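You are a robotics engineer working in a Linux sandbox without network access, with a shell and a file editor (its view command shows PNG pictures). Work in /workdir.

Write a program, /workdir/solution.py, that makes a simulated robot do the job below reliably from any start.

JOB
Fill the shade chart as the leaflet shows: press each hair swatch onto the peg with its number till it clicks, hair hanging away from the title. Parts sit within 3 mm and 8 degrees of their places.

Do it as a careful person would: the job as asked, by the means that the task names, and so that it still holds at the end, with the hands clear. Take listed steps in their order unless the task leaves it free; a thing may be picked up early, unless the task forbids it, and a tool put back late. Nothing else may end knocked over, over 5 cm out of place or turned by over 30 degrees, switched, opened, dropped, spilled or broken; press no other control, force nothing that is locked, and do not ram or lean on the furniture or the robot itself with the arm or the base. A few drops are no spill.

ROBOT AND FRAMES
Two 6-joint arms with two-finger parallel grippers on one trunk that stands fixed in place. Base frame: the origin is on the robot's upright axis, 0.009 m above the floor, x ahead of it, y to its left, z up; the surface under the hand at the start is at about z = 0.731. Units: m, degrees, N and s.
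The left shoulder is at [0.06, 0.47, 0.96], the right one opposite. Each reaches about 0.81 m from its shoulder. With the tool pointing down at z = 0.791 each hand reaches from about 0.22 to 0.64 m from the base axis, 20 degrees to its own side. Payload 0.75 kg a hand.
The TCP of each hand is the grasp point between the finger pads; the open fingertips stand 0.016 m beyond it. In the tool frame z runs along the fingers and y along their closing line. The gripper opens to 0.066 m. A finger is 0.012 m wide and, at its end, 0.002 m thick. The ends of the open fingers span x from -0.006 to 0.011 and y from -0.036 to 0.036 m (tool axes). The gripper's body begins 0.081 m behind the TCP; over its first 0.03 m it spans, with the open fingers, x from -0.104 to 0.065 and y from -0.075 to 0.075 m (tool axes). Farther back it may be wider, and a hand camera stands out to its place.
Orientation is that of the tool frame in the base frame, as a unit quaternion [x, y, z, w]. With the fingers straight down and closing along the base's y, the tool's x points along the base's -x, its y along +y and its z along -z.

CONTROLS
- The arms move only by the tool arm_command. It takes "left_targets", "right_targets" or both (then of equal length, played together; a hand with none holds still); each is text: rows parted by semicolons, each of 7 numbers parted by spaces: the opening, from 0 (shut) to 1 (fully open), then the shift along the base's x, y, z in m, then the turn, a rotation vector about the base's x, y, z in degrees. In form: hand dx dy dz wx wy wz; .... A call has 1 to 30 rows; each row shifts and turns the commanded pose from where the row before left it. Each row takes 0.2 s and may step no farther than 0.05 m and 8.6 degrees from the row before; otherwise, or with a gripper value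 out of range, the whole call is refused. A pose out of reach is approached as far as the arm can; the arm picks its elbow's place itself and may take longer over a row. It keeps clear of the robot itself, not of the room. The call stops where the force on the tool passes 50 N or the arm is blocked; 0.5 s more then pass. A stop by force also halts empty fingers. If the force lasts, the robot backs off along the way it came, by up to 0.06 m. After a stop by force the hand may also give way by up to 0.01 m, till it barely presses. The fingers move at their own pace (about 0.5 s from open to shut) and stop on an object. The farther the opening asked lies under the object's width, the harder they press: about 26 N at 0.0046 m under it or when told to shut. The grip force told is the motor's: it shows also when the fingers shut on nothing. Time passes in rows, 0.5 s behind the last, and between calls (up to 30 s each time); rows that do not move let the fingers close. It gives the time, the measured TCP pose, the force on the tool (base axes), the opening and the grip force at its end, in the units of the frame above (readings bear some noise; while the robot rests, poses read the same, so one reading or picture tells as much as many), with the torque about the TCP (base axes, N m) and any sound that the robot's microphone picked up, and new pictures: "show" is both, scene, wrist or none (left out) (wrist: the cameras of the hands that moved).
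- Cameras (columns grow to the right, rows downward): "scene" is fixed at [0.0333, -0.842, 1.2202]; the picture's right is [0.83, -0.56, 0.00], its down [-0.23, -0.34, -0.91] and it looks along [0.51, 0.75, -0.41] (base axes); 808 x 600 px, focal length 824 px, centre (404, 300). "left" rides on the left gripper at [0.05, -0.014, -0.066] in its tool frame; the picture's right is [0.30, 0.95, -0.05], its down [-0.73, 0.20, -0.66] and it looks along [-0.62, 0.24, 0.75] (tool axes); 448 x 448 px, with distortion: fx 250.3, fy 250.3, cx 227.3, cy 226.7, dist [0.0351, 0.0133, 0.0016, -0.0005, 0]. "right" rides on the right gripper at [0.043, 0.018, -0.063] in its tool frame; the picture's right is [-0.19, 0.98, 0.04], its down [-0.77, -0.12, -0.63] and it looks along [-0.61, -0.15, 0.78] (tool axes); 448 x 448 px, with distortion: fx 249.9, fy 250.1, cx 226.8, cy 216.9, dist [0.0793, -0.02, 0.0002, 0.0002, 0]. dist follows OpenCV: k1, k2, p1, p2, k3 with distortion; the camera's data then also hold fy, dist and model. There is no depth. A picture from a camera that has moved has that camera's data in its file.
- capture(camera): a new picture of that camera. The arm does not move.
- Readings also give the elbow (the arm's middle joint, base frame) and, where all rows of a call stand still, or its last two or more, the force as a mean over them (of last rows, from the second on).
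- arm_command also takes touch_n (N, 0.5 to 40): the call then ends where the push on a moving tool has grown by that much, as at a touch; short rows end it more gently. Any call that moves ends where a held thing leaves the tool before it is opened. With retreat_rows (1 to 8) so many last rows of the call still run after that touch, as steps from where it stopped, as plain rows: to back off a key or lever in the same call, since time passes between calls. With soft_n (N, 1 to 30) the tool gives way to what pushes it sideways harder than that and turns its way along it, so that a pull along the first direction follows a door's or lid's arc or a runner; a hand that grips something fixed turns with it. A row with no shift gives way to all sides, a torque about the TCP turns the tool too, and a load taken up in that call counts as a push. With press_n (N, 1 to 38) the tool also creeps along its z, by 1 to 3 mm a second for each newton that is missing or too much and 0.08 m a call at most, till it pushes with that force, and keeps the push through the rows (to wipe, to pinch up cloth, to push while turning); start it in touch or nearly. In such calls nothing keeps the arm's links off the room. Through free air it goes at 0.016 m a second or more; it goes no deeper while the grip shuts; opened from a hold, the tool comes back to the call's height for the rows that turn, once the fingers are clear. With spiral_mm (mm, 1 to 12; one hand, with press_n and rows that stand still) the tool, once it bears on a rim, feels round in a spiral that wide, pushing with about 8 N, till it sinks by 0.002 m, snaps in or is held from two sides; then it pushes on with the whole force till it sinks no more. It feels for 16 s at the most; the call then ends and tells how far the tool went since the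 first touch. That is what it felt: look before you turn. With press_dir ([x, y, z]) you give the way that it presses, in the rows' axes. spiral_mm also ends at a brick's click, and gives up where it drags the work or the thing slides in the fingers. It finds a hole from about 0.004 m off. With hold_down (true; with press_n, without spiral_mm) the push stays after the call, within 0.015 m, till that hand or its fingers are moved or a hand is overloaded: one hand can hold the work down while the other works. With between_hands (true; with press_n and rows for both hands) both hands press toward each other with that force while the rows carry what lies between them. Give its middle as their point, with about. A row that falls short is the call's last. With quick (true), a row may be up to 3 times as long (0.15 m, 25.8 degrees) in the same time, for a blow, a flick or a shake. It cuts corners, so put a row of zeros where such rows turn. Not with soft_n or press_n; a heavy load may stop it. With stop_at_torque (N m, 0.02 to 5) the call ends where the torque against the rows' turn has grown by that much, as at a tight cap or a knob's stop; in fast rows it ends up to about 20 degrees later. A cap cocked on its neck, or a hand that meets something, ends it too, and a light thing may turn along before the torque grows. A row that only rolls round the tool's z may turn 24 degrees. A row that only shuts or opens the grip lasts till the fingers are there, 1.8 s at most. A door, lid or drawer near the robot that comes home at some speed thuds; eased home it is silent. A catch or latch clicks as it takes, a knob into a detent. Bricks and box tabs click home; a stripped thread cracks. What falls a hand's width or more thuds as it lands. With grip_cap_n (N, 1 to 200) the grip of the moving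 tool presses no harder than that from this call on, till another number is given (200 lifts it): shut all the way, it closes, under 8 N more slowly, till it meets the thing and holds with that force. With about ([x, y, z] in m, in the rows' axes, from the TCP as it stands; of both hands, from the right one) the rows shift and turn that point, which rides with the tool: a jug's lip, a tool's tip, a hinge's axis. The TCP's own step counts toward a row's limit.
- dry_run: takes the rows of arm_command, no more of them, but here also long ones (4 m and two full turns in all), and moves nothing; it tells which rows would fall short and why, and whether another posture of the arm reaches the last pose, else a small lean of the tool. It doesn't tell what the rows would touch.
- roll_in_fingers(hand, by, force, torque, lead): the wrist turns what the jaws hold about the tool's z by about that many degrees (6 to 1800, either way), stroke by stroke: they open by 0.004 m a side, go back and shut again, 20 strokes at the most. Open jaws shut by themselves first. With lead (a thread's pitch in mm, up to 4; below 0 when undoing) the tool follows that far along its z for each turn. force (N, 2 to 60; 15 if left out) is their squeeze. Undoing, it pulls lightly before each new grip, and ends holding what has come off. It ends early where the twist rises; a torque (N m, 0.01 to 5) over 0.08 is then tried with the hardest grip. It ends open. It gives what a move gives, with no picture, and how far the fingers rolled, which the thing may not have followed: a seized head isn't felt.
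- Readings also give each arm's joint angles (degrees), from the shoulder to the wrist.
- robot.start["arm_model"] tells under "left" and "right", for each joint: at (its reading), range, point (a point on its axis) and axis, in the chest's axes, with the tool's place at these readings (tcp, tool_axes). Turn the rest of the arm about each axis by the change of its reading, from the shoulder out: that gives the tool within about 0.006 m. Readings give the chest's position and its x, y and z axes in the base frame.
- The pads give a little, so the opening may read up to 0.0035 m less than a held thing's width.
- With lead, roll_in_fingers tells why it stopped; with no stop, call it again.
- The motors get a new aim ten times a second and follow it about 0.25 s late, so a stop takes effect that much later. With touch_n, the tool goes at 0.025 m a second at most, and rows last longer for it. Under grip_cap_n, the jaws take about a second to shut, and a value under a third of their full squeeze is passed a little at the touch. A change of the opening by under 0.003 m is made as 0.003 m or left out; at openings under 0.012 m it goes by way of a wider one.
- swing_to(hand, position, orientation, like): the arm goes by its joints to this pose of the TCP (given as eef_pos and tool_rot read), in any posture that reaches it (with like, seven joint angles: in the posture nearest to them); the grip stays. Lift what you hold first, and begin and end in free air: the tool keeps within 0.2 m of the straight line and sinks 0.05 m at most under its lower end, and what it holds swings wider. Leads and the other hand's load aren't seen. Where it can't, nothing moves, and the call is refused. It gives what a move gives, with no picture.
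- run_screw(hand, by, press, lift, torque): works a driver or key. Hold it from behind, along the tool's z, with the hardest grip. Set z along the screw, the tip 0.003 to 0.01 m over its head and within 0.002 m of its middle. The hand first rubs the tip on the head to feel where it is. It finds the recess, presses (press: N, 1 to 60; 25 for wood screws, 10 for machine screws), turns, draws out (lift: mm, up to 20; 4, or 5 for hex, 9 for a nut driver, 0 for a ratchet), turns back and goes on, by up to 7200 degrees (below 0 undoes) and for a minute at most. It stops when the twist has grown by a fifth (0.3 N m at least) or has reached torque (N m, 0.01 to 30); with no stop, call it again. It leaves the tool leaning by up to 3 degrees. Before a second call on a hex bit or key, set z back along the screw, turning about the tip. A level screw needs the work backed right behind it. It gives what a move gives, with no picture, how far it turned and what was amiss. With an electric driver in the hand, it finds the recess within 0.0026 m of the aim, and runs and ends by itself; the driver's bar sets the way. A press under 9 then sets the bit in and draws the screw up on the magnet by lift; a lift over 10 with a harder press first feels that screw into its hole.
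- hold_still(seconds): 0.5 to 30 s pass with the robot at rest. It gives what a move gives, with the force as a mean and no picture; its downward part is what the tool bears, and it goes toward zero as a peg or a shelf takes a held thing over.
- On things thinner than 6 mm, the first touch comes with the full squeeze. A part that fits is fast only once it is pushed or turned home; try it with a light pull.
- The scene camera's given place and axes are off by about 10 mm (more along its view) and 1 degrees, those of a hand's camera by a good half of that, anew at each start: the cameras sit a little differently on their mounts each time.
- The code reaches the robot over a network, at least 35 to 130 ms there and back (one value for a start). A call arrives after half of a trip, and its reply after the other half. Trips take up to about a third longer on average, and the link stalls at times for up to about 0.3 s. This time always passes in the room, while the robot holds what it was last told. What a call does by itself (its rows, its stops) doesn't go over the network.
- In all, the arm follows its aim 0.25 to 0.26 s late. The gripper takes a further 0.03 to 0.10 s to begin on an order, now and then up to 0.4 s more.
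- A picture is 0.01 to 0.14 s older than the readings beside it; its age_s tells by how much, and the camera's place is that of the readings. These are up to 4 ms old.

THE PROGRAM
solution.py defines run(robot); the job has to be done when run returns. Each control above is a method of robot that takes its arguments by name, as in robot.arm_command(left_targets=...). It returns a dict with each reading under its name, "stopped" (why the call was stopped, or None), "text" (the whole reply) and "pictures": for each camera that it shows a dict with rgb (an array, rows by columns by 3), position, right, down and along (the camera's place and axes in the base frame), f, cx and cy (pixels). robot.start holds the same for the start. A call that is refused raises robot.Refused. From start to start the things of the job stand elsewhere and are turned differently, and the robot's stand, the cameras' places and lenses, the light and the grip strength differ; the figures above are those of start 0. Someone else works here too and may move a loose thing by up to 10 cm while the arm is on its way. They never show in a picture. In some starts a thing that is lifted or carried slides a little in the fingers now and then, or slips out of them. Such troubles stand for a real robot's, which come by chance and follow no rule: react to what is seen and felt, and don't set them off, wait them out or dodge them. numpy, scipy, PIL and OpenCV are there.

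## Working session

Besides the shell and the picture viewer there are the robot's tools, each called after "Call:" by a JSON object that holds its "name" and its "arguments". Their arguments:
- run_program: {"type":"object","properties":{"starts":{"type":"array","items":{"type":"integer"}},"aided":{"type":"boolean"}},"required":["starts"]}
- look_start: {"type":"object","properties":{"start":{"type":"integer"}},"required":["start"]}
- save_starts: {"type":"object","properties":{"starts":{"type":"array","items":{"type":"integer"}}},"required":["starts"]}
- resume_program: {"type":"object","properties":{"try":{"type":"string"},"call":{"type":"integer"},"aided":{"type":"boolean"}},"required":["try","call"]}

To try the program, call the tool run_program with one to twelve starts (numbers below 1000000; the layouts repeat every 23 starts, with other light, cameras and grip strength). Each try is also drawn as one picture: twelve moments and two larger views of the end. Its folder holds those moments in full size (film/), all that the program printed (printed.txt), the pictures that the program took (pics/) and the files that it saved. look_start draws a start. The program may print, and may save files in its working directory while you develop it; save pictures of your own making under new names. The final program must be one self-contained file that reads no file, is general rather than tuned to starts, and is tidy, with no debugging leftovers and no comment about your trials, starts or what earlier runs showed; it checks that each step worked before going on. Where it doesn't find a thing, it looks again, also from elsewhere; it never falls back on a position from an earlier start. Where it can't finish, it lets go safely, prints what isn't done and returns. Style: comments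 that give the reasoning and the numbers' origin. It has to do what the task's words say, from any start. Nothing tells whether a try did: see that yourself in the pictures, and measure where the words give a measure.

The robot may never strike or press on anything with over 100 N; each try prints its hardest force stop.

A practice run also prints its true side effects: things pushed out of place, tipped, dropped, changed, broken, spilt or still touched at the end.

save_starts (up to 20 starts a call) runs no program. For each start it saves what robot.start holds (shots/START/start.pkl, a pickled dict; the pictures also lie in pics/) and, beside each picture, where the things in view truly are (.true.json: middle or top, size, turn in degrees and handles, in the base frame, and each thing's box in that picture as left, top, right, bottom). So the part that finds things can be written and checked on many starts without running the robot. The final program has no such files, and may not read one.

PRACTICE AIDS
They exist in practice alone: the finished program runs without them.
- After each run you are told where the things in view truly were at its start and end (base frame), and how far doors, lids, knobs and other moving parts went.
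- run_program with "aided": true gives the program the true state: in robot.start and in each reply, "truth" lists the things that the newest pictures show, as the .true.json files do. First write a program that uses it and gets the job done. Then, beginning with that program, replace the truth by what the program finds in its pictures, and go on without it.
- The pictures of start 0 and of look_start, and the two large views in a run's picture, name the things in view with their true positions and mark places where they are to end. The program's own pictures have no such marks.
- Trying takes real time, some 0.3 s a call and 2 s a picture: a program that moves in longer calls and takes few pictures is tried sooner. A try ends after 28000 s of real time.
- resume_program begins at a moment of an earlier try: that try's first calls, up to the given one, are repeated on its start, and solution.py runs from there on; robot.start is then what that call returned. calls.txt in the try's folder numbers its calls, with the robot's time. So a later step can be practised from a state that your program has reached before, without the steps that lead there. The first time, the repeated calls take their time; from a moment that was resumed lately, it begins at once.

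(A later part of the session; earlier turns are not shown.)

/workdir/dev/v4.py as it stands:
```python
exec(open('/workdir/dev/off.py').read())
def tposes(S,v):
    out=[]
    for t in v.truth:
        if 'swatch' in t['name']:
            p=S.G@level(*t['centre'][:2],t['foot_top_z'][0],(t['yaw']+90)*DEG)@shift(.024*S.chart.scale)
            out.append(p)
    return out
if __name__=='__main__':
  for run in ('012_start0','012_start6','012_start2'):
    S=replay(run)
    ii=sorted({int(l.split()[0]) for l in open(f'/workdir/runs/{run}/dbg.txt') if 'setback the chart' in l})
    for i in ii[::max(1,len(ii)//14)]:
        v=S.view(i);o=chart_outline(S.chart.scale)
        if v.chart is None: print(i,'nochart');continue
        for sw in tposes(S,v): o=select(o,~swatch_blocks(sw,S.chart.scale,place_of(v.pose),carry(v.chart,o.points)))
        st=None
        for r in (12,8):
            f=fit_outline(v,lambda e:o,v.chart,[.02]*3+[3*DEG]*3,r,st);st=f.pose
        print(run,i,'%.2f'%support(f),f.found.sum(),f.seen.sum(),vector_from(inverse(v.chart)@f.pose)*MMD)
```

```bash
cd /workdir && cat src/p5_swatch.py src/p6_scene.py
```

```text
# ---------------------------------------------------------------------------
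# Finding swatches, and reading which peg each one belongs on
# ---------------------------------------------------------------------------

# How far a swatch that lies flat may be from a first guess.
LYING = [0.006, 0.006, 0.0007, 0.4 * DEG, 0.4 * DEG, 10 * DEG]
# One that has fallen on a peg or on the board's edge leans by up to about 25 degrees.
LEANING = [0.005, 0.005, 0.005, 12 * DEG, 8 * DEG, 10 * DEG]
FACE = grid(np.linspace(-0.8, 0.8, 11), np.linspace(-0.85, 0.85, 17), [2]) * CLIP


def fit_swatch(view, pose, scale, spread=LYING, reach=0.003):
    """A swatch's pose near the given one, and its merit: 1 for a perfect fit, 0 for none."""
    distance = length(place_of(pose) - place_of(view.pose))
    fit = fit_outline(view, lambda eye: swatch_outline(eye, scale), pose, spread,
                      2 + reach * view.picture["f"] / distance)
    hair = fit.outline.points[:, 0] < -0.011 * scale
    if fit.seen[~hair].sum() <= 0.6 * (~hair).sum() or fit.seen[hair].sum() <= hair.sum() / 4:
        return fit.pose, 0.0
    return fit.pose, 0.65 * support(fit, ~hair) + 0.35 * support(fit, hair)


def face_reader(view, near, scale):
    """A function that gives the print on a clip's top, for poses near the given one."""
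    per_metre = view.picture["f"] / length(place_of(near) - place_of(view.pose))
    grey = np.log(view.rgb.mean(-1) + 20)
    fine, broad = (cv2.GaussianBlur(grey, (0, 0), size * per_metre) for size in (0.0006, 0.002))

    def read(poses):
        values = view.sample(view.pixels(carry(poses, FACE * scale)), fine - broad)
        return unit(values - values.mean(-1, keepdims=True))
    return read


def track_swatch(view, expected, spread, scale, face=0 * FACE[:, 0], count=2000):
    """Searches widely for a swatch's pose, by breeding the best of many random tries.

    It goes by the edges and by the clip's face, if that is known: between the fingers the
    clip's creases are too dim to hold a fit. Also gives the likeness to that face (1 at best).
    """
    read = face_reader(view, expected, scale)
    smooth = cv2.GaussianBlur(np.log(view.rgb + 20), (0, 0), 1.2)
    top = shift(z=2 * CLIP[2] * scale)
    random = np.random.default_rng(0)
    steps, pose = random.normal(size=(count, 6)), expected
    for noise in np.geomspace(0.3, 0.03, 12):
        tries = expected @ top @ pose_from(steps * spread) @ inverse(top)
        outline = swatch_outline(place_of(inverse(pose) @ view.pose), scale)
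        shown = view.shows(carry(pose, outline.points))
        across = 1.5 * edge_normals(view, outline, pose)[2]
        pixels = view.pixels(carry(tries, outline.points))
        edges = length(view.sample(pixels + across, smooth) - view.sample(pixels - across, smooth))
        likeness = read(tries) @ face
        order = np.argsort(0.03 * np.abs(steps).sum(1) - likeness
                           - 2 * (edges / (edges + 0.15)) @ shown / (shown.sum() + 1))
        pose, best = tries[order[0]], steps[order[:30]]
        first, second, third = best[random.integers(30, size=(3, 500))]
        steps = np.vstack([best, first + (second - third) / 2 + random.normal(0, noise, (500, 6))])
    return pose, likeness[order[0]]


def upright(pose, pivot):
    """The pose that a leaning swatch takes when the fingers shut on it at a point of its own."""
    middle = pose @ shift(*pivot)
    return flatten(middle, middle[2, 3]) @ shift(*-pivot)


def spine(pose, scale):
    """Points along a swatch; it lies within about 0.016 m of them."""
    return carry(pose, np.linspace(0, -0.046 * scale * X, 4))


def spacing(pose, other, scale):
    """The least distance between the spines of two swatches, seen from above."""
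    between = spine(pose, scale)[..., None, :2] - spine(other, scale)[..., None, :, :2]
    return length(between).min((-1, -2))


def spot_swatches(view, near, radius, scale, may_lean=False):
    """(merit, pose) of all that looks like a swatch lying level with a pose and near it.

    Real swatches score over 0.5 in the scan and about 0.95 in the fit; a fit that has slipped
    along one scores less, and is left to lose against the right one.
    """
    from_above = swatch_outline(5 * Z, scale)
    spotted = []
    for score, guess in scan(view, from_above, near, radius, np.arange(0, 360, 10) * DEG, 0.0015):
        if score < 0.45:
            break
        pose, merit = fit_swatch(view, guess, scale)
        pose = flatten(pose, near[2, 3])
        if (may_lean and merit < 0.85 and score > 0.6
                and all(spacing(guess, other, scale) > 0.015 for _, other in spotted)):
            leaning = track_swatch(view, guess, LEANING, scale, count=6000)[0]
            leaning, better = fit_swatch(view, leaning, scale, [0.002] * 3 + [3 * DEG] * 3, 0.001)
            if tilt_of(leaning) < 5 * DEG and abs(leaning[2, 3] - near[2, 3]) < 0.004:
                leaning, better = fit_swatch(view, flatten(leaning, near[2, 3]), scale)
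            if better > merit + 0.1 and abs(spine(leaning, scale)[:, 2].min() - near[2, 3]) < 0.007:
                pose, merit = leaning, better - 0.03
        if merit > 0.76:
            spotted.append((merit + score / 2, pose))
    return sorted(spotted, key=lambda one: -one[0])


def patch(view, pose, half):
    """The picture of a rectangle (half sizes), seen square on; None where it is hidden."""
    points = grid(np.linspace(1, -1, 32) * half[0], np.linspace(1, -1, 48) * half[1], [0])
    points = carry(pose, points).reshape(32, 48, 3)
    return view.colours(points) if view.shows(points).mean() > 0.97 else None


def lettering(image):
    """The ink of a printed number at a standard size, and the colour of its ground.

    Clip and chart bear the same type at different sizes, so the two can be laid on each other.
    """
    grey = image.mean(-1)
    dark, light = np.percentile(grey, [4, 75])
    ink = np.clip((light - grey) / (light - dark + 1) - 0.2, 0, 1).astype(np.float32) + 1e-6
    moments = cv2.moments(ink)
    middle = np.array([moments["m10"], moments["m01"]]) / moments["m00"]
    spread = np.sqrt(np.array([moments["mu20"], moments["mu02"]]) / moments["m00"])
    where = grid(np.linspace(-2, 2, 20), np.linspace(-1.8, 1.8, 36))[:, ::-1] * spread + middle
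    ink = cv2.remap(ink, where.reshape(20, 36, 2).astype(np.float32), None, cv2.INTER_LINEAR)
    strokes = cv2.GaussianBlur(ink, (0, 0), 1.2) - cv2.GaussianBlur(ink, (0, 0), 4)
    legible = np.clip(4 * (light - dark) / light - 0.6, 0, 1)     # glare can wash a number out
    return legible * unit(strokes.ravel()), np.median(image[grey >= light], 0)


# What one picture tells of a swatch or of a peg's field. Near, legible pictures weigh more.
Reading = namedtuple("Reading", "number colour weight")


def read_off(view, number, number_half, colour, colour_half):
    printed, coloured = patch(view, number, number_half), patch(view, colour, colour_half)
    if printed is None or coloured is None:
        return []
    strokes, white = lettering(printed)
    ray = place_of(view.pose) - place_of(number)
    weight = (0.05 + strokes @ strokes) * ray[2] / length(ray) ** 3
    return [Reading(strokes, np.median(coloured, (0, 1)) / white, weight)]


def read_field(view, seat, scale):
    return read_off(view, seat @ shift(*NUMBER_AT * scale), np.array([0.0105, 0.0163]) * scale,
                    seat @ shift(*CHIP_AT * scale), CHIP * scale / 2)


def read_swatch(view, pose, scale):
    return read_off(view, pose @ shift(z=2 * CLIP[2] * scale), (CLIP - 0.0012) * scale,
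                    pose @ shift(-0.035 * scale, 0, 0.007), np.array([0.01, 0.005]) * scale)


def summary(readings):
    weights = [reading.weight for reading in readings]
    return (np.average([reading.number for reading in readings], 0, weights),
            np.average([reading.colour for reading in readings], 0, weights))


def mismatch(swatch_readings, field_readings):
    """About 0.15 for a swatch and its own field, and 0.35 or more for any other.

    The number tells like shades apart, and the colour like numbers (0.8 and 0.9). Against their
    whites, hair is a third darker than its printed sample. Hue counts more than brightness.
    """
    if not swatch_readings:
        return 1.0
    (number, hair), (printed, chip) = summary(swatch_readings), summary(field_readings)
    tint = np.log((hair + 0.05) / (0.65 * chip + 0.13))
    return (1 - number @ unit(printed)) / 2 + length(tint - 0.65 * tint.mean())


# ---------------------------------------------------------------------------
# The scene: what lies where, how the hands get about in it, and how they look round
# ---------------------------------------------------------------------------

TABLE_GUESS = 0.735     # the task's figure; good to 0.01 m, which does for looking round
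STAND_X = 0.19          # the robot's own stand begins just behind this line
CRUISE = 0.06           # a carried swatch passes 0.02 m over those on the chart, and no higher

# The hand's corners in the tip's frame: fingers, body (the task's figures), camera housing.
HAND = np.vstack([grid([-0.005, 0.005], [-0.036, 0.036], [0]),
                  grid([-0.03, 0.02], [-0.06, 0.06], [-0.05]),
                  grid([-0.04, 0.065], [-0.075, 0.075], [-0.085, -0.13]),
                  grid([-0.108], [-0.03, 0.03], [-0.097]),
                  grid([-0.145], [-0.03, 0.03], [-0.13, -0.18])])

# Looks at the table, for the left arm and mirrored for the right: x, y, yaw, pitch. The first
# six cover the arm's half of the work top; the others add its rim and what the fingers hid.
OUTLOOKS = [(0.29, 0.35, -6, -10), (0.46, 0.37, -6, -10), (0.55, 0.24, -6, 0),
            (0.42, 0.18, -6, -10), (0.29, 0.19, -6, -10), (0.30, 0.03, -6, -5),
            (0.36, 0.27, -6, 0), (0.50, 0.30, -6, 0), (0.54, 0.42, 10, 0),
            (0.38, 0.46, 30, -10), (0.42, 0.12, -45, 5), (0.38, 0.10, -130, -10),
            (0.38, 0.28, -130, -10), (0.36, 0.48, -130, -10)]
# Looks at the chart from all round, in its frame (x, y, z, yaw, pitch). They turn each wrist
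# joint through the range that it will work in, which sets the joints' errors apart.
CHART_LOOKS = [(-0.17, 0.07, 0.10, -10, 0), (-0.15, 0.10, 0.05, 0, 20),
               (-0.10, 0.13, 0.06, -45, 0), (-0.06, 0.17, 0.06, -90, 0),
               (-0.02, 0.21, 0.06, -125, 0), (0.02, 0.16, 0.06, -55, 30),
               (-0.14, 0.22, 0.10, -60, 10)]
# The strip between the arms where the chart is sought, and the sizes it may seem to have
# while neither its scale nor its distance is known.
MIDDLE = shift(0.48, 0, TABLE_GUESS + 2 * BOARD[2])
ANY_SIZE = np.arange(0.88, 1.13, 0.04)


def mirrored(arm, x, y, z, yaw, pitch):
    return shift(x, arm.sign * y, z) @ stance(arm.sign * yaw * DEG, pitch * DEG)


def outlook(arm, x, y, yaw, pitch):
    return mirrored(arm, x, y, TABLE_GUESS + 0.135, yaw, pitch)


class Swatch:
    """A loose swatch."""

    def __init__(self, pose, merit):
        self.pose, self.merit, self.readings = pose, merit, []


class Scene:
    def __init__(self, robot):
        self.arms = [Arm(robot, side) for side in ("left", "right")]
        self.chart, self.leaflet = Chart(), None
        self.fields = []        # for each peg, readings of its number and colour sample
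        self.loose = []

    # Getting about

    def room(self, tips):
        """How far the hand stays from the leaflet and from the robot's stand."""
        corners = carry(tips, HAND)
        room = corners[..., 0].min(-1) - STAND_X + 0.02
        return np.minimum(room, self.leaflet.gap(corners).min(-1)) if self.leaflet else room

    def park(self, arm):
        rest = mirrored(arm, 0.30, 0.46, TABLE_GUESS + 0.17, 0, 0)
        if arm.off(rest) > 0.04:
            self.glide(arm, rest)

    def travel(self, arm, goal):
        """One arm works at a time; the other waits beside the work."""
        for other in self.arms:
            if other is not arm:
                self.park(other)
        self.glide(arm, goal)

    def glide(self, arm, goal):
        """Up, across and down. Where the hand would swing near something, it turns elsewhere."""
        table = TABLE_GUESS if self.chart.pose is None else self.chart.table
        ends = [shift(z=max(0, table + CRUISE - tip[2, 3])) @ tip for tip in (arm.tip, goal)]
        open_place = np.array([0.42, arm.sign * 0.28, 0])
        routes = []
        for share in (0, 0.3, 0.6, 1):
            by_way_of = [shift(*share * (open_place - place_of(tip @ shift(z=-0.2)))[:2]) @ tip
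                         for tip in ends if share]
            stops = [arm.tip, ends[0], *by_way_of, ends[1], goal]
            routes.append(np.vstack([arm.path(*leg) for leg in zip(stops, stops[1:])]))
        enough = min(0.03, self.room(np.array([arm.tip, goal, *ends])).min() - 0.003)
        drive({arm: max(routes, key=lambda route: min(self.room(route).min(), enough))})

    def look_from(self, arm, tip):
        arm.opening = FULL_OPENING
        self.travel(arm, tip)
        return arm.look()

    # Looking round

    def get_bearings(self, aside):
        """Calibrates cameras and arms, and finds the chart, the leaflet and the swatches.

        aside shifts all looks, so that a second attempt sees things from elsewhere.
        """
        survey, sightings = [], []
        for arm in self.arms:
            views = [self.look_from(arm, aside @ outlook(arm, *where)) for where in OUTLOOKS[:6]]
            locate_camera(arm, views)
            survey += views
            self.calibrate_by(views[-1], sightings)
            if not any(view.arm is arm for view, _ in sightings):
                self.calibrate_by(self.look_from(arm, outlook(arm, 0.27, 0.1, -10, 5)), sightings)
            if not sightings:
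                raise Setback("the chart is not in sight")
            for where in CHART_LOOKS:
                tip = aside @ self.chart.pose @ mirrored(arm, *where)
                if arm.slack(tip) > 0:
                    self.calibrate_by(self.look_from(arm, tip), sightings)
            if sum(view.arm is arm for view, _ in sightings) < 4:
                raise Setback(f"the {arm.side} camera sees too little of the chart")
        views = survey + [view for view, _ in sightings if view not in survey]
        for view in views:
            view.locate()
        self.leaflet = Leaflet(self.chart, views)
        self.fields = [sum((read_field(view, self.chart.seat(peg), self.chart.scale)
                            for view in views), []) for peg in range(len(PEGS))]
        if not all(self.fields):
            raise Setback("not all numbers on the chart could be read")
        for view in survey:
            self.take_in(view)

    def calibrate_by(self, view, sightings):
        chart = self.chart
        pose = chart.fit(view, chart.pose, chart.scale) if sightings else None
        if pose is None:
            pose = chart.search(view, MIDDLE, 0.2, ANY_SIZE)
        if pose is not None:
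            camera = inverse(pose) @ view.pose
            camera[:3, 3] /= chart.scale
            sightings.append((view, camera))
            chart.pose = flatten(pose, pose[2, 3])
            # The model leaves about 0.5 mm unexplained while the chart lies still.
            if calibrate(self.arms, chart, sightings) > 0.003:
                raise Setback("the chart was moved between two looks")

    def take_in(self, view, may_lean=False):
        """Notes the loose swatches that a view shows, on the table or on the chart."""
        chart, scale = self.chart, self.chart.scale
        eye, axis = place_of(view.pose), view.pose[:3, 2]
        # The search is round the middle of the picture, or nearer if the camera looks far out.
        middle = eye + axis * (eye[2] - chart.table) / max(-axis[2], 0.6)
        for height in (chart.table, chart.pose[2, 3]):
            for merit, pose in spot_swatches(view, shift(*middle[:2], height), 0.19, scale, may_lean):
                on_chart = chart.beyond(spine(pose, scale)[:1])[0] < 0
                if ((on_chart == (height > chart.table) or tilt_of(pose) > 5 * DEG)
                        and not self.leaflet.hides(eye, spine(pose, scale)).any()
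                        and all(spacing(pose, chart.seat(peg), scale) > 0.015
                                for peg in chart.filled)):
                    self.note(view, merit, pose)

    def note(self, view, merit, pose):
        """Of sightings that overlap, the best one stands."""
        scale = self.chart.scale
        rivals = [one for one in self.loose if spacing(pose, one.pose, scale) < 0.018]
        swatch = next((one for one in rivals if apart(pose, one.pose) < 0.004
                       and abs(yaw_of(inverse(pose) @ one.pose)) < 10 * DEG), None)
        if swatch is None:
            if any(one.merit >= merit for one in rivals):
                return
            swatch = Swatch(pose, merit)
            self.loose = [one for one in self.loose if one not in rivals] + [swatch]
        if merit > swatch.merit:
            swatch.pose, swatch.merit = pose, merit
        swatch.readings += read_swatch(view, pose, scale)

    def matches(self):
        """For each free peg the loose swatch that belongs on it, where one has been seen."""
        free = [peg for peg in range(len(PEGS)) if peg not in self.chart.filled]
        costs = np.array([[mismatch(swatch.readings, self.fields[peg]) for peg in free]
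                          for swatch in self.loose]).reshape(-1, len(free))
        # A swatch isn't made to fit a peg only because that peg is left over.
        return {free[column]: self.loose[row] for row, column in zip(*linear_sum_assignment(costs))
                if costs[row, column] < costs[row].min() + 0.1}

    def swatch_for(self, peg, near):
        """The swatch for a peg. If it isn't known, looks round, beginning near a pose."""
        looks = [(arm, outlook(arm, *where)) for arm in self.arms for where in OUTLOOKS]
        while peg not in self.matches():
            if not looks:
                raise DeadEnd("its swatch is nowhere to be seen")
            looks.sort(key=lambda look: apart(look[1] @ shift(-0.07), near))
            self.take_in(self.look_from(*looks.pop(0)), may_lean=True)
        return self.matches()[peg]

    def see_chart(self, view):
        """Takes the chart's pose from a view."""
        chart, loose = self.chart, [swatch.pose for swatch in self.loose]
        pose = chart.fit(view, chart.pose, chart.scale, loose)
        if pose is None:
            pose = chart.search(view, chart.pose, 0.13, loose=loose)
        if pose is None:
            raise Setback("the chart is not where it was")
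        DBG('   chart', vector_from(inverse(chart.pose) @ pose) * MMD)
        # The fit is best near the hand, so that is where it is laid level.
        near = shift(*place_of(inverse(pose) @ view.tip)[:2])
        chart.pose = flatten(pose @ near, chart.pose[2, 3]) @ inverse(near)

    def find_chart(self):
        """Looks for the chart from where the hands are, and then from farther off."""
        looks = [(arm, arm.tip) for arm in self.arms]
        looks += [(arm, outlook(arm, *where)) for arm in self.arms for where in OUTLOOKS[3:6]]
        for arm, tip in looks:
            with suppress(Setback):
                return self.see_chart(self.look_from(arm, tip))
        raise DeadEnd("the chart is nowhere to be seen")

    def review(self):
        """Looks the chart over from both sides; a peg that is seen bare no longer counts as filled.

        A swatch on its peg fits with a merit over 0.75, a bare peg with less than 0.55.
        """
        chart, merits = self.chart, dict.fromkeys(self.chart.filled, 0)
        for arm in self.arms:
            view = self.look_from(arm, outlook(arm, max(chart.pose[0, 3] - 0.11, 0.27), 0.14, -15, 0))
            with suppress(Setback):
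                self.see_chart(view)
                for peg in merits:
                    merits[peg] = max(merits[peg], fit_swatch(view, chart.seat(peg), chart.scale)[1])
        DBG('review', np.array(list(merits.values())) * 100)
        chart.filled -= {peg for peg, merit in merits.items() if 0 < merit < 0.6}
```

```bash
cd /workdir && cat src/p7_plan.py dev/logger.py
```

```text
# ---------------------------------------------------------------------------
# Planning. Each arm reaches only its own half of the chart, and far places only with the hand
# leaning out. So a swatch often has to be set down and taken anew, or by the other hand.
# ---------------------------------------------------------------------------

# The tip's pose on the swatch, the width between the pads, how unwelcome the grasp is (one more
# move of the swatch costs 1), and the most that it will do for: to "press", "carry" or "draw".
Grasp = namedtuple("Grasp", "arm tip width cost use")
PLAY = 0.013        # the fingers open this much wider than what they take
ELBOW_ROOM = 0.058  # two swatches' spines this far apart leave room for a finger on each
EASY_REACH = 0.62   # up to here from its shoulder a hand takes a clip whichever way it lies


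def all_grasps(arms, scale):
    grasps = []
    # Beyond these pitches the hand's body or camera would come down to the table.
    for arm, yaw, pitch in itertools.product(arms, (0, 180), range(-30, 41, 5)):
        def add(x, z, turned, roll, width, cost):
            tip = (shift(x * scale, 0, z) @ stance((yaw + turned) * DEG, pitch * DEG, roll * DEG)
                   @ shift(z=0.005))
            grasps.append(Grasp(arm, tip, width * scale, cost + 0.5 * (pitch / 40) ** 2,
                                "press" if cost == 0 and abs(pitch) <= 25 else "carry"))
        # The clip by its sides, with the tips 5 mm over its underside.
        for roll in (0, 7, -7, 14, -14):
            add(0, 0.0105, 0, roll, 2 * CLIP[1], abs(roll) / 14)
        # The clip by its ends, one finger above the root of the hair.
        add(0, 0.006 + 0.010 * scale, 90, 0, 2 * CLIP[0], 1.2)
        # The hair, with the tips down on the table. Toward its thin end they would ride up on it.
        add(-0.025, 0.006, 0, 0, 0.0235, 1.5)
    return grasps


def far_holds(arm, scale):
    """Holds at arm's length, also aslant, with the fingers' lower corner on the table."""
    places = [(0, 0.024, 0), (-0.022, 0.025, 0.3), (-0.030, 0.028, 0.6), (-0.038, 0.030, 1.6)]
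    return [Grasp(arm, shift(x * scale, 0, FINGER_END[1] * np.sin(pitch * DEG))
                  @ stance((yaw + turned) * DEG, pitch * DEG),
                  width * scale / np.cos(turned * DEG), cost + (turned / 30) ** 2 + pitch / 45, "draw")
            for (x, width, cost), yaw, turned, pitch
            in itertools.product(places, (0, 180), range(-30, 31, 10), range(10, 46, 5))]


def grasped(pose, grasp):
    """A swatch's pose once it is grasped."""
    return upright(pose, place_of(grasp.tip))


def likeness_of(grasp, other):
    """0 for grasps on different parts, else from 1 to 2 the more alike the hand stands."""
    angle = length(vector_from(inverse(other.tip) @ grasp.tip)[3:])
    return (grasp.width == other.width) * (1 + (grasp.arm is other.arm) * np.exp(-angle / 0.3))


def poses_within(start, goal):
    """The chart's poses on its way from one pose to another."""
    step = vector_from(inverse(start) @ goal)
    count = int(length(step[:3]) / 0.003 + length(step[3:]) / DEG) + 1
    return np.array([start @ pose_from(step * (k + 1) / count) for k in range(count)])


class Planner:
    def __init__(self, scene):
        self.scene, self.chart = scene, scene.chart
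        self.grasps = all_grasps(scene.arms, self.chart.scale)
        self.firm = [grasp for grasp in self.grasps if grasp.use == "press"]
        self.berths = []    # other poses that the chart is yet to be slid to

    def costs(self, poses, grasps):
        """The cost of each grasp (columns) on a swatch at each pose; infinite if it can't be."""
        costs = np.full((len(poses), len(grasps)), np.inf)
        for column, grasp in enumerate(grasps):
            tips = poses @ grasp.tip
            slack = grasp.arm.slack(tips)
            able = slack > 0
            room = self.scene.room(tips[able])
            twist = grasp.arm.joints_for(tips[able])[:, 5] / np.pi
            costs[able, column] = np.where(room > 0.012, grasp.cost / 2 + 0.15 * twist**2
                                           + 0.3 * np.exp(-slack[able] / (4 * DEG))
                                           + 0.6 * np.exp(-np.abs(room) / 0.015), np.inf)
        return costs

    def crowding(self, swatch, grasp):
        """A cost for fingers that would come down close to, or on, a neighbour or the board."""
        chart = self.chart
        aside = (grasp.width + PLAY) / 2 + 0.003
        fingers = carry(grasped(swatch.pose, grasp) @ grasp.tip,
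                        grid([-0.005, 0.005], [-aside, aside], [-0.004]))
        gaps = [length(fingers[:, None, :2] - spine(other.pose, chart.scale)[:, :2]).min() - 0.016
                for other in self.scene.loose if other is not swatch]
        if swatch.pose[2, 3] < chart.table + 0.005:
            gaps.append(chart.beyond(fingers).min())
        return np.interp(min(gaps, default=1), [-0.01, 0.0, 0.005], [6, 2, 0])

    def leeway(self, poses):
        """How far swatches lie from the chart and its way, less the room to take them."""
        points = spine(poses, self.chart.scale)
        ways = [poses_within(self.chart.pose, berth) for berth in self.berths]
        room = np.array([0.035, 0.025, 0.025, 0.025])
        return np.min([(self.chart.beyond(points, pose) - room).min(-1)
                       for pose in np.vstack([self.chart.pose[None], *ways])], 0)

    def spots(self, swatch, clearing):
        """Free places to set a swatch down."""
        chart, scene = self.chart, self.scene
        x, y, yaw = grid(np.arange(0.27, 0.56, 0.035), np.arange(-0.48, 0.49, 0.04),
                         np.arange(0, 360, 30) * DEG).T
        spots = level(x, y, chart.table, yaw)
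        spots = spots[self.leeway(spots) > 0.015]
        if not clearing and not chart.filled.intersection(LAST_ROW):
            # Drawn in, the chart covers all the table that both hands reach. The lanes between
            # the last row's pegs then serve for handing over.
            lanes = (PEGS[LAST_ROW][1:] + PEGS[LAST_ROW][:-1]) / 2
            lanes = chart.pose @ shift(*lanes.T * chart.scale)
            spots = np.vstack([spots, lanes[lanes[:, 0, 3] < 0.38]])
        for other in scene.loose:
            if other is not swatch:
                spots = spots[spacing(spots, other.pose, chart.scale) > ELBOW_ROOM]
        return spots

    def takings(self, swatch, grasps, failed):
        """(cost, grasp) of those that can take a swatch where it lies, shunning the failed ones."""
        costs = self.costs(upright(swatch.pose, CLIP * Z)[None], grasps)[0]
        return [(cost + self.crowding(swatch, grasp)
                 + sum(likeness_of(grasp, one) for one in failed), grasp)
                for cost, grasp in zip(costs, grasps) if np.isfinite(cost)]

    def drawings(self, swatch, arm, failed):
        """(cost, hold, spot) of the ways to draw a swatch to a free spot nearer to a shoulder."""
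        out = place_of(swatch.pose) - arm.shoulder
        way, aside = grid([0.02, 0.035, 0.05, 0.065], np.arange(-60, 61, 15) * DEG).T
        bearing = np.arctan2(out[1], out[0]) + aside
        spots = shift(-way * np.cos(bearing), -way * np.sin(bearing)) @ swatch.pose
        gaps = [spacing(spots, other.pose, self.chart.scale) - ELBOW_ROOM
                for other in self.scene.loose if other is not swatch]
        lack = np.min([*gaps, self.leeway(spots), 0 * way], 0)
        spot = spots[np.argmax(way * np.cos(aside) + 2 * lack)]
        return [(cost + min(self.costs(spot[None], [hold])[0, 0], 2), hold, spot)
                for cost, hold in self.takings(swatch, far_holds(arm, self.chart.scale), failed)]

    def next_move(self, swatch, seat, failed, clearing):
        """The first move of the cheapest way to a seat: a grasp, and a spot or None for the seat.

        Grasps like those that have failed are shunned. With clearing, the move ends at a spot.
        """
        spots = self.spots(swatch, clearing)
        at_spots, at_seat = self.costs(spots, self.firm), self.costs(seat[None], self.firm)[0]
        holding = at_seat
        for _ in range(3):
            lying = 1 + (at_spots + holding).min(1)
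            holding = np.minimum(at_seat, (at_spots + lying[:, None]).min(0))
        if clearing:
            lying = np.minimum(lying, 3)
        takings, moves = self.takings(swatch, self.grasps, failed), []
        # A far swatch whose clip can't well be taken by its sides is drawn nearer first.
        arm = self.scene.arms[int(swatch.pose[1, 3] < 0)]
        if (apart(swatch.pose, shift(*arm.shoulder)) > EASY_REACH
                and all(cost > 0.7 + sum(one.use == "draw" for one in failed) for cost, _ in takings)):
            moves = self.drawings(swatch, arm, failed)
        for cost, grasp in [] if moves else takings:
            if grasp.use == "press" and not clearing:
                moves.append((cost + self.costs(seat[None], [grasp])[0, 0], grasp, None))
            onward = self.costs(spots, [grasp])[:, 0] + lying + apart(spots, swatch.pose) / 2
            moves.append((cost + onward.min(), grasp, spots[onward.argmin()]))
        cost, grasp, spot = min(moves, key=lambda move: move[0], default=(np.inf, None, None))
        if not np.isfinite(cost):
            raise DeadEnd("no hand can bring its swatch there")
        return grasp, spot




import pickle as _pickle
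np.set_printoptions(precision=1,suppress=True,linewidth=200)
MMD=np.r_[[1000]*3,[1/DEG]*3]
_DBG=open('dbg.txt','w')
def _fmt(a):
    if isinstance(a,Grasp):
        y,n,r=Rotation.from_matrix((a.tip@POINTING_DOWN)[:3,:3]).as_euler('ZYX')/DEG
        return '%s(%d,%d%s%s)'%(a.arm.side[0].upper(),abs(round(y)),round(-n),',r%d'%round(r) if abs(r)>1 else '',(',hair%d' if a.use!='draw' else ',DRAW%d')%(a.tip[0,3]*1000) if a.tip[0,3]<-.02 else '')
    if isinstance(a,np.ndarray) and a.shape==(4,4): return '<%.0f %.0f %.0f %.0fd>'%(*a[:3,3]*1000,yaw_of(a)/DEG)
    if isinstance(a,(float,np.floating)): return '%.3g'%a
    return str(a)
_N=[0]
def DBG(*a):
    _N[0]+=str(a[0]).startswith('SETBACK')
    if _N[0]>14: raise RuntimeError('too many setbacks')
    _DBG.write('%d %.0fs %s\n'%(len(_LOG.log)-1,max(x[2].get('time_s',0) for x in _LOG.log[-3:]),' '.join(map(_fmt,a))));_DBG.flush()
_settle=Arm.settle
def _s(self,goal,*a,**k):
    n=len(_LOG.log);_settle(self,goal,*a,**k);DBG('   settle',len(_LOG.log)-n,(place_of(self.tip)-place_of(goal))*1000)
Arm.settle=_s
_grip=Arm.grip
def _g(self,o,**k):
    _grip(self,o,**k);DBG('   grip',o*1000.,self.width*1000)
Arm.grip=_g
_print=print
def print(*a): _print(*a);DBG('PRINT',*a)
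class _Logged:
    def __init__(self, robot):
        self._r=robot; self.start=robot.start; self.Refused=robot.Refused; self.log=[('start',{},self._slim(robot.start))]
    def _slim(self,d):
        d=dict(d)
        if d.get('pictures'):
            d['pictures']={c:dict(p,rgb=cv2.imencode('.png',p['rgb'])[1]) for c,p in d['pictures'].items()}
        return d
    def __getattr__(self,n):
        f=getattr(self._r,n)
        def g(**k):
            d=f(**k); self.log.append((n,k,self._slim(d)))
            h=[l for l in d['text'].split('\n') if l.startswith('heard')]
            if h: DBG('   ',h)
            if d['stopped'] and 'spiral_mm' not in k: DBG('STOP',d['stopped'])
            return d
        return g
_run=run
_LOG=None
_bear=Scene.get_bearings
def _b(self,aside):
    try: _bear(self,aside)
    except Setback as e: DBG('SETBACK bearings',e);raise
    _pickle.dump(({a.side:{k:getattr(a,k) for k in 'base_error joint_error sag tip_in_tool camera'.split()} for a in self.arms},self.chart.pose,self.chart.scale,self.leaflet.__dict__,[summary(f) for f in self.fields],[(w.pose,w.merit,summary(w.readings)) for w in self.loose if w.readings]),open('cal.pkl','wb'))
    DBG('bearings',self.chart.pose,self.chart.scale,len(self.loose),sorted(self.matches()))
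Scene.get_bearings=_b
def run(robot):
    global _LOG
    _LOG=r=_Logged(robot)
    try: _run(r)
    finally: _pickle.dump(r.log,open('log.pkl','wb'))
```

```bash
cd /workdir && sed -n 1,420p src/p8_job.py
```

```text
# ---------------------------------------------------------------------------
# Handling one swatch
# ---------------------------------------------------------------------------

# How far a swatch may be from where it was last seen. Between the pads it can slide and nod.
IN_HAND = np.array([0.004, 0.001, 0.004, 1.5 * DEG, 10 * DEG, 1.5 * DEG])
ON_PEG = np.array([0.002, 0.002, 0.003, 5 * DEG, 5 * DEG, 5 * DEG])
# Where the clip is aimed at each attempt. The camera judges least well along its own view.
ASIDE = shift(*np.array([[0, 0, 1.5, -1.5, 0, 0], [0, 0, 0, 0, 1.2, -1.2]]) / 1000)
EMPTY = 0.004       # fingers that have shut further than this hold nothing, not even the hair


def take_hold(grasp, pose, tolerance):
    """Grasps a thing at this pose, and checks by the width that it is between the pads."""
    arm, goal = grasp.arm, pose @ grasp.tip
    arm.opening = grasp.width + PLAY
    arm.settle(goal @ shift(z=-0.02), within=0.003)
    arm.settle(goal)
    if arm.off(goal) > 0.004:
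        raise Setback("the fingers do not get down to it")
    arm.grip(0)
    if abs(arm.width - grasp.width) > tolerance:
        raise Setback("the fingers did not close on it")


def let_go(*arms):
    """Takes back any push, opens just enough to clear the neighbours, and draws away."""
    drive({arm: arm.tip[None] for arm in arms})
    for arm in arms:
        arm.grip(min(max(arm.opening, arm.width + PLAY), FULL_OPENING))
    for arm in arms:
        arm.move(shift(z=0.03) @ arm.tip @ shift(z=-0.025), stride=0.012)


class Errand:
    """One hand's way with one swatch, from taking it up to letting it go."""

    def __init__(self, scene, swatch, grasp, peg):
        self.scene, self.chart, self.scale = scene, scene.chart, scene.chart.scale
        self.swatch, self.grasp, self.arm, self.peg = swatch, grasp, grasp.arm, peg
        self.face = None        # the print on its clip
        self.held = None        # its pose in the tip's frame

    def run(self, spot):
        """Brings the swatch to a spot, or with None onto its peg; failing that, puts it back."""
        self.inspect()
        origin = grasped(self.swatch.pose, self.grasp)
        if self.grasp.use == "draw":
            self.draw(origin, spot)
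            return
        self.take(origin)
        try:
            if spot is None:
                self.put_on()
            else:
                self.set_down(spot)
        except Setback as setback:
            DBG('   setback', setback)
            self.give_up(origin)
            raise
        if spot is None:
            let_go(self.arm)
            if not self.arm.clicked:
                self.check_seat(0.005)      # short of the click it stands 2 mm high
                self.press_home()
            self.check_seat(0.003)
            self.scene.loose.remove(self.swatch)
            self.chart.filled.add(self.peg)

    def give_up(self, origin):
        """Puts the swatch back. If it has fallen out, it is sought from where the hand is."""
        for _ in range(2):
            with suppress(Setback):
                self.arm.stay(3)
                if self.arm.width < EMPTY:
                    break
                self.set_down(origin)
                return
        self.swatch.pose = self.arm.tip @ self.held
        self.scene.loose.remove(self.swatch)
        let_go(self.arm)

    def inspect(self):
        """A close look: is it still there, and does it bear the right number?"""
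        scene, swatch = self.scene, self.swatch
        lying = grasped(swatch.pose, self.grasp)
        view = scene.look_from(self.arm, lying @ self.grasp.tip @ shift(z=-0.055))
        on_chart = self.chart.beyond(spine(lying, self.scale))[0] < 0
        ground = flatten(lying, self.chart.pose[2, 3] if on_chart else self.chart.table)
        spotted = spot_swatches(view, ground, 0.025, self.scale, may_lean=True)
        if not spotted:
            scene.loose.remove(swatch)
            scene.take_in(view, may_lean=True)
            raise Setback("the swatch is not where it was")
        DBG('   inspect', spotted[0][0], vector_from(inverse(swatch.pose) @ spotted[0][1]) * MMD)
        swatch.merit, swatch.pose = spotted[0]
        swatch.readings += read_swatch(view, swatch.pose, self.scale)
        if scene.matches().get(self.peg) is not swatch:
            raise Setback("seen closely, the swatch bears another number")
        self.face = face_reader(view, swatch.pose, self.scale)(swatch.pose)

    def draw(self, lying, spot):
        """Slides the swatch over the table, and looks where it has got to.

        The hair is only 7 mm thick, so the fingers first feel for the table. They hold it gently:
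        squeezed hard, it would flip on edge.
        """
        arm, hold = self.arm, lying @ self.grasp.tip
        arm.opening = self.grasp.width + PLAY
        try:
            arm.settle(shift(z=0.02) @ hold, within=0.003)
            arm.settle(shift(z=0.004) @ hold)
            arm.bear_down(hold, 4)
            arm.grip(0, squeeze=8)
            DBG('   holds', (place_of(arm.tip) - place_of(hold)) * 1000, self.grasp.width * 1000)
            if abs(arm.width - self.grasp.width) > 0.012:
                raise Setback("the fingers did not close on it")
            way = shift(*(place_of(spot) - place_of(lying))[:2])
            arm.move(way @ shift(z=0.002) @ arm.tip, stride=0.006)
            self.swatch.pose = way @ self.swatch.pose
        finally:
            let_go(arm)
        self.inspect()

    def take(self, lying):
        try:
            take_hold(self.grasp, lying, 0.002 if self.grasp.use == "press" else 0.008)
        except Setback:
            let_go(self.arm)
            raise
        # The pads draw the swatch to their middle.
        held = inverse(self.arm.tip) @ lying
        self.held = shift(y=-(held @ self.grasp.tip)[1, 3]) @ held

    def look_in_hand(self):
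        view = self.arm.look()
        pose, likeness = track_swatch(view, view.tip @ self.held, IN_HAND, self.scale, self.face)
        DBG('   in_hand', likeness, vector_from(inverse(view.tip @ self.held) @ pose) * MMD)
        if likeness < 0.6 and fit_swatch(view, pose, self.scale, IN_HAND / 4, 0.0005)[1] < 0.65:
            raise Setback("the swatch has shifted in the fingers")
        self.swatch.pose, self.held = pose, inverse(view.tip) @ pose
        return view

    def tip_for(self, pose, height):
        """Where the tip has to be for the swatch to hang level at this height over a pose."""
        return shift(z=height) @ pose @ inverse(self.held)

    def carry_over(self, pose):
        """Lifts gently clear of the neighbours, then goes to 0.03 m over the pose."""
        if self.arm.tip[2, 3] < self.chart.table + CRUISE - 0.02:
            self.arm.move(shift(z=0.02) @ self.arm.tip @ shift(z=-0.005), stride=0.01)
        self.scene.travel(self.arm, self.tip_for(pose, 0.03))

    def set_down(self, spot):
        self.carry_over(spot)
        if self.arm.width < EMPTY:
            raise Setback("the swatch has slipped from the fingers")
        self.arm.settle(self.tip_for(spot, 0.0005), within=0.005)
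        self.swatch.pose = flatten(self.arm.tip @ self.held, spot[2, 3])
        let_go(self.arm)

    def off_seat(self):
        """The swatch's shift and turn from its seat."""
        return vector_from(inverse(self.chart.seat(self.peg)) @ self.swatch.pose)

    def line_up(self, aside):
        """Brings the clip to 3 mm over its peg. Each look shows swatch and chart together, so
        the arm's errors drop out."""
        chart, arm = self.chart, self.arm
        self.carry_over(chart.seat(self.peg))
        for clearance in (0.009, 0.003):
            self.scene.see_chart(self.look_in_hand())
            goal = self.tip_for(chart.seat(self.peg) @ aside, 2 * PEG[2] * self.scale + clearance)
            tip_on_clip = place_of(inverse(self.held))
            if abs(tip_on_clip[0]) > 0.008 or not 0.001 < tip_on_clip[2] < 0.011:
                raise Setback("the fingers hold the clip too near its edge to press it")
            if arm.slack(goal) < -2 * DEG or apart(goal, arm.tip) > 0.02:
                raise Setback("the peg is out of reach with the swatch held this way")
            arm.settle(goal, within=clearance / 3)

    def put_on(self):
        """Sinks the clip onto its peg and pushes; an easy fit clicks here already.

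        A clip that has missed stays on top of its 7 mm peg, and is lined up anew.
        """
        arm, chart = self.arm, self.chart
        arm.clicked = False
        for aside in ASIDE:
            self.line_up(aside)
            goal = self.tip_for(chart.seat(self.peg) @ aside, 0.002)
            for force in (8, 20):
                arm.bear_down(goal, force)
                goal, self.swatch.pose = arm.tip, arm.tip @ self.held
                DBG('   pressed', force, self.off_seat() * MMD)
                sunk = self.off_seat()[2] < 0.0045 and arm.width > EMPTY
                if arm.clicked or not sunk:
                    break
            if arm.clicked or sunk:
                return
        raise Setback("the clip does not go onto its peg")

    def press_home(self):
        """Presses on the clip's top with shut fingers till it clicks.

        Push fits take up to 32 N, and under that much the clip would slide up between the pads.
        """
        arm, top = self.arm, self.chart.seat(self.peg) @ shift(z=2 * CLIP[2] * self.scale)
        # A leaning hand bears with the lower corner of its fingers' ends.
        corner = shift(-0.005 * np.clip(arm.tip[2, 0] / np.sin(5 * DEG), -1, 1))
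        goal = shift(*place_of(top) - place_of(arm.tip @ corner)) @ arm.tip
        arm.grip(0)
        arm.settle(shift(z=0.006) @ goal)
        goal = shift(z=0.001) @ goal
        for force in (24, 34, 42):
            arm.bear_down(goal, force)
            DBG('   topped', force, (place_of(arm.tip) - place_of(goal)) * 1000)
            if arm.clicked:
                break
            goal = arm.tip
        arm.move(shift(z=0.03) @ arm.tip @ shift(z=-0.015), stride=0.012)
        if not arm.clicked:
            raise Setback("the swatch does not click")

    def check_seat(self, within):
        self.arm.grip(FULL_OPENING)
        view = self.arm.look()
        with suppress(Setback):
            self.scene.see_chart(view)
        self.swatch.pose, likeness = track_swatch(view, self.chart.seat(self.peg), ON_PEG,
                                                  self.scale, self.face)
        off = self.off_seat()
        DBG('   seated', likeness, off * MMD)
        if (length(off[:3]) > within or length(off[3:]) > 8 * DEG
                or (likeness < 0.6 and fit_swatch(view, self.swatch.pose, self.scale)[1] < 0.7)):
            raise Setback("the swatch does not sit on its peg")


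# ---------------------------------------------------------------------------
# The job as a whole
# ---------------------------------------------------------------------------

DRAWN_IN = 0.375    # the chart's x at which a hand reaches every peg with a pitch of 20 degrees
SHORT_OF_HOME = 0.012   # the leaflet may stand only 0.02 m behind the chart, and isn't to be hit
NEAR_ENOUGH = 0.024     # with the above still well within the 0.05 m that a thing may end off
WAY_LOOKS = [(0.25, 0.10, -25, -5), (0.48, 0.16, -25, 5)]   # at the near and far end of its way


class Job:
    """Where it lies, the chart's far pegs are beyond both arms. So it is drawn in for the first
    two rows, by the outer pegs of the third, and slid back before that one is filled."""

    def __init__(self, scene):
        self.scene, self.chart, self.planner = scene, scene.chart, Planner(scene)
        self.near = shift(DRAWN_IN - self.chart.pose[0, 3]) @ self.chart.pose
        self.home = shift(-SHORT_OF_HOME) @ self.chart.pose
        self.last_seen = scene.matches()
        self.troubles = {}      # the last setback at each peg
        self.failed = [[] for _ in PEGS]    # grasps that failed since its swatch was last moved

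    def do(self):
        """Row by row as in the leaflet; a second round takes up whatever is still open."""
        for row in ROWS * 2:
            self.fill(row)
        self.move_chart(self.home)

    def berth(self, peg):
        return self.home if peg in LAST_ROW else self.near

    def fill(self, row):
        """A swatch needs five moves at most. One that resists gets a second turn after the rest."""
        for _ in range(2):
            if self.chart.filled.issuperset(row):
                return
            for peg in row:
                for _ in range(8):
                    if peg in self.chart.filled:
                        break
                    self.move_chart(self.berth(peg))
                    if not self.advance(peg):
                        break
            self.scene.review()

    def advance(self, peg, clearing=False):
        """Moves a peg's swatch one step on its way. Gives whether it is worth going on."""
        scene = self.scene
        try:
            swatch = scene.swatch_for(peg, self.last_seen.get(peg, self.chart).pose)
            self.last_seen[peg] = swatch
            if self.failed[peg]:
                scene.find_chart()
            seat = self.chart.seat(peg, self.berth(peg) if clearing else None)
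            grasp, spot = self.planner.next_move(swatch, seat, self.failed[peg], clearing)
            DBG('PLAN', peg, grasp, swatch.pose, spot)
            self.failed[peg].append(grasp)
            Errand(scene, swatch, grasp, peg).run(spot)
            self.failed[peg].clear()
        except Setback as setback:
            DBG('SETBACK', peg, setback)
            self.troubles[peg] = setback
            return not isinstance(setback, DeadEnd)
        return True

    def move_chart(self, goal):
        """Slides the chart to a goal, unless it lies about there."""
        if apart(self.chart.pose, goal) > NEAR_ENOUGH:
            self.clear_way(goal)
            for _ in range(5):
                try:
                    self.slide_chart(goal)
                except Setback as setback:
                    DBG('SETBACK slide', setback)
                let_go(*self.scene.arms)
                self.scene.find_chart()
                if apart(self.chart.pose, goal) < NEAR_ENOUGH / 2:
                    break
        if apart(self.chart.pose, goal) > NEAR_ENOUGH:
            raise Setback("the chart does not slide")
        self.planner.berths = [self.home]

    def clear_way(self, goal):
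        """Looks at the chart's way to a goal, and takes the swatches out of it."""
        scene, planner = self.scene, self.planner
        planner.berths = [goal]
        for arm, where in itertools.product(scene.arms[::-1], WAY_LOOKS):
            scene.take_in(scene.look_from(arm, outlook(arm, *where)), may_lean=True)
        for peg in sorted(set(range(len(PEGS))) - self.chart.filled):
            for _ in range(5):
                swatch = scene.matches().get(peg)
                if (swatch and planner.leeway(swatch.pose) > 0) or not self.advance(peg, True):
                    break

    def hold_for(self, arm, peg, goal):
        """The grasp on a peg, or on the clip that sits on it, that suits both ends of a slide."""
        chart = self.chart
        part, height = (CLIP, 0.009) if peg in chart.filled else (PEG, 0.0052)
        holds = [Grasp(arm, chart.seat(peg, shift(z=height)) @ stance(0, pitch * DEG)
                       @ shift(z=0.003), 2 * part[1] * chart.scale, abs(pitch - 10) / 50, "draw")
                 for pitch in range(-10, 31, 5)]
        at_start, at_goal = self.planner.costs(np.array([chart.pose, goal]), holds)
        return holds[np.argmin(np.minimum(at_start, 9) + np.minimum(at_goal, 3)
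                               + [hold.cost for hold in holds])]

    def slide_chart(self, goal):
        scene, chart = self.scene, self.chart
        holds = {arm: self.hold_for(arm, peg, goal)
                 for arm, peg in zip(scene.arms, (LAST_ROW[0], LAST_ROW[-1]))}
        DBG('SLIDE', *holds.values())
        scene.park(scene.arms[1])
        for arm, hold in holds.items():
            arm.opening = FULL_OPENING
            scene.glide(arm, chart.pose @ hold.tip @ shift(z=-0.05))
            scene.see_chart(arm.look())
            take_hold(hold, chart.pose, 0.003)
        way = poses_within(chart.pose, goal)
        # A soft arm that pushes outward also bears down nearly as hard, which would jam the
        # chart on the table. So it then pulls up with about the force that the sliding takes.
        lift = 6 * (goal[0, 3] > chart.pose[0, 3])
        for leg in np.array_split(way, len(way) // 20 + 1):
            drive({arm: np.vstack([leg, leg[-1:]]) @ hold.tip for arm, hold in holds.items()},
                  [-lift] * len(leg) + [0], loaded=True)
            chart.pose = leg[-1]
            if any(abs(arm.width - hold.width) > 0.003 for arm, hold in holds.items()):
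                raise Setback("the chart has slipped from the fingers")
            for arm, hold in holds.items():
                DBG('   slid', vector_from(inverse(leg[-1] @ hold.tip) @ arm.tip) * MMD, arm.width, _LOG.log[-1][2][arm.side + '_wrist_force'])


def survey(scene):
    for aside in (shift(), shift(-0.015, 0, 0.015)):
        with suppress(Setback):
            return scene.get_bearings(aside)
    return scene.get_bearings(shift(0.01, 0, 0.03))


def run(robot):
    scene, troubles = Scene(robot), {}
    try:
        survey(scene)
        job = Job(scene)
        troubles = job.troubles
        job.do()
    except Setback as setback:
        print(f"Stopped: {setback}.")
    for arm in scene.arms:
        with suppress(Setback):
            if arm.opening == 0:
                let_go(arm)
            scene.park(arm)
    for peg in sorted(set(range(len(PEGS))) - scene.chart.filled):
        print(f"Not done: row {peg // 4 + 1}, peg {peg % 4 + 1} from the left:",
              troubles.get(peg, "not reached"))
    print(f"{len(scene.chart.filled)} of {len(PEGS)} swatches have clicked onto their pegs.")
```

```bash
cd /workdir && sed -n '421,$p' src/p8_job.py
```

```text
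(no output)
```

```bash
cd /workdir && cat dev/sub.py dev/mk.py dev/sm.sh dev/seg.sh dev/b1.py; ls dev; ls runs | tail -30; du -sh runs; df -h /workdir | tail -1
```

```text
def sub(p,*pairs):
    p='/workdir/src/'+p;t=open(p).read()
    for a,b in zip(pairs[::2],pairs[1::2]):
        if isinstance(a,tuple):
            i=t.index(a[0]);j=t.index(a[1],i) if a[1] else len(t);t=t[:i]+b+t[j:];continue
        assert t.count(a)==1,(p,a,t.count(a))
        t=t.replace(a,b)
    open(p,'w').write(t)
"""mk.py [exp.py [run_dir]]: builds solution.py = src + experiment + logger, with the run's calibration embedded"""
import sys,glob,base64
t=''.join(open(f).read() for f in sorted(glob.glob('/workdir/src/p*.py')))
if len(sys.argv)>2:
    t+='''

_STATE=%r
def restore(robot):
    import base64,pickle
    robot.start['pictures']={h:dict(position=[0,0,0],right=X,down=Y,along=Z) for h in ('left','right')}
    S=Scene(robot);P,S.chart.pose,S.chart.scale,*rest=pickle.loads(base64.b64decode(_STATE))
    for a in S.arms: a.__dict__.update(P[a.side])
    if rest:
        S.leaflet=Leaflet.__new__(Leaflet);S.leaflet.__dict__.update(rest[0])
        S.fields=[[Reading(*f,1000.)] for f in rest[1]]
        for pose,merit,r in rest[2]:
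            S.loose.append(Swatch(pose,merit));S.loose[-1].readings=[Reading(*r,30.)]
    return S
'''%base64.b64encode(open(sys.argv[2]+'/cal.pkl','rb').read())
if len(sys.argv)>1: t+='\n\n'+open(sys.argv[1]).read()
open('/workdir/solution.py','w').write(t+open('/workdir/dev/logger.py').read())
compile(open('/workdir/solution.py').read(),'solution.py','exec')
for r in "$@"; do for d in /workdir/runs/$r; do echo "== $(basename $d)"; grep -E "SETBACK|STOP|bearings|thud|SLIDE|review|PRINT" $d/dbg.txt | cut -c1-170; grep -E " (pressed|topped) |snap" $d/dbg.txt | awk '/snap/{n="!";next}{gsub(/[\[\]]/," ");printf "%s:%.0f%s ",$4,$7,(n=="!"?"! ":"");n=""}END{print ""}'; done; done
awk -v a=$2 -v b=$3 '$1>=a && $1<=b' /workdir/runs/$1/dbg.txt | grep -vE "${4:-NOTHING}" | cut -c1-${5:-190}
"""recall benchmark: every true swatch that is well in sight"""
exec(open('/workdir/dev/v4.py').read().split("if __name__")[0])
RUNS=sorted(os.path.basename(r) for k in ('016','019','025') for r in glob.glob(f'/workdir/runs/{k}_*') if not r.endswith('019_start34'))
_so=swatch_outline
def free(eye,scale):
    o=_so(eye,scale);return o._replace(contrast=0*o.contrast)
out=[]
for run in RUNS[int(sys.argv[1])::2]:
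    S=replay(run);sc=S.chart.scale
    for i in S.caps[:170]:
        v=S.view(i)
        if v.width<.06: continue
        P=tposes(S,v);eye=place_of(v.pose)
        for p in P:
            onch=p[2,3]>S.chart.table+.008
            if onch and (i%4): continue
            p=flatten(p,S.chart.pose[2,3] if onch else S.chart.table)
            o=_so(place_of(inverse(p)@v.pose),sc);d=length(place_of(p)-eye)
            if v.shows(carry(p,o.points)).mean()<.9 or d>.36: continue
            g=[(s,q) for s,q in scan(v,_so(5*Z,sc),p,.012,np.arange(-20,21,10)*DEG,.0015)][:1]
            if not g: continue
            s,q=g[0];row=[RUNS.index(run),i,*p[:2,3],onch,d,s,apart(q,p)*1000]
            for swatch_outline in (_so,free):
                f,m=fit_swatch(v,q,sc);r=read_swatch(v,f,sc);mm=sorted(mismatch(r,F) for F in S.fields)
                row+=[m,apart(f,p)*1000,abs(yaw_of(inverse(f)@p))/DEG,mm[0],mm[1]]
            swatch_outline=_so
            out.append(row)
np.save(f'/tmp/b1_{sys.argv[1]}.npy',np.array(out,float))
R.npy
V0.pkl
V1.pkl
b1.py
b2.py
c0.py
c1.py
cal.pkl
calls.pkl
d1.py
d2.py
e1.py
e2.py
e3.py
e4.py
e5.py
f1.py
f2.py
f3.py
f4.py
g1.py
g2.py
g3.py
g4.py
g5.py
g6.py
h1.py
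h2.py
h3.py
h4.py
h5.py
h6.py
h7.py
k1.py
k2.py
l1.py
l2.py
l3.py
l4.py
lay.pkl
logger.py
mk.py
mont.py
n1.py
n2.py
n3.py
obs.pkl
off.py
pl1.py
pl2.py
plot.py
read0.pkl
read1.pkl
res.pkl
s1.py
s2.py
s3.py
s4.py
s5.py
s6.py
seg.sh
show.py
sm.sh
sub.py
tau.pkl
trk.py
v1.py
v2.py
v3.py
v4.py
v5.py
v6.py
v7.py
v8.py
x0.py
x1.py
x2.py
x3.py
x4.py
x5.py
x6.py
x7.py
012_start4
012_start6
013_start4
014_start4
015_start4
016_start0
016_start11
016_start2
016_start29
017_start11
018_start11
019_start1
019_start27
019_start3
019_start34
019_start5
019_start7
020_start34
021_start34
022_start34
023_start34
024_start1
025_start10
025_start23
025_start25
025_start34
025_start52
025_start57
025_start8
025_start9
3.1G	runs
/dev/vda        252G  4.6G   77G   6% /
```

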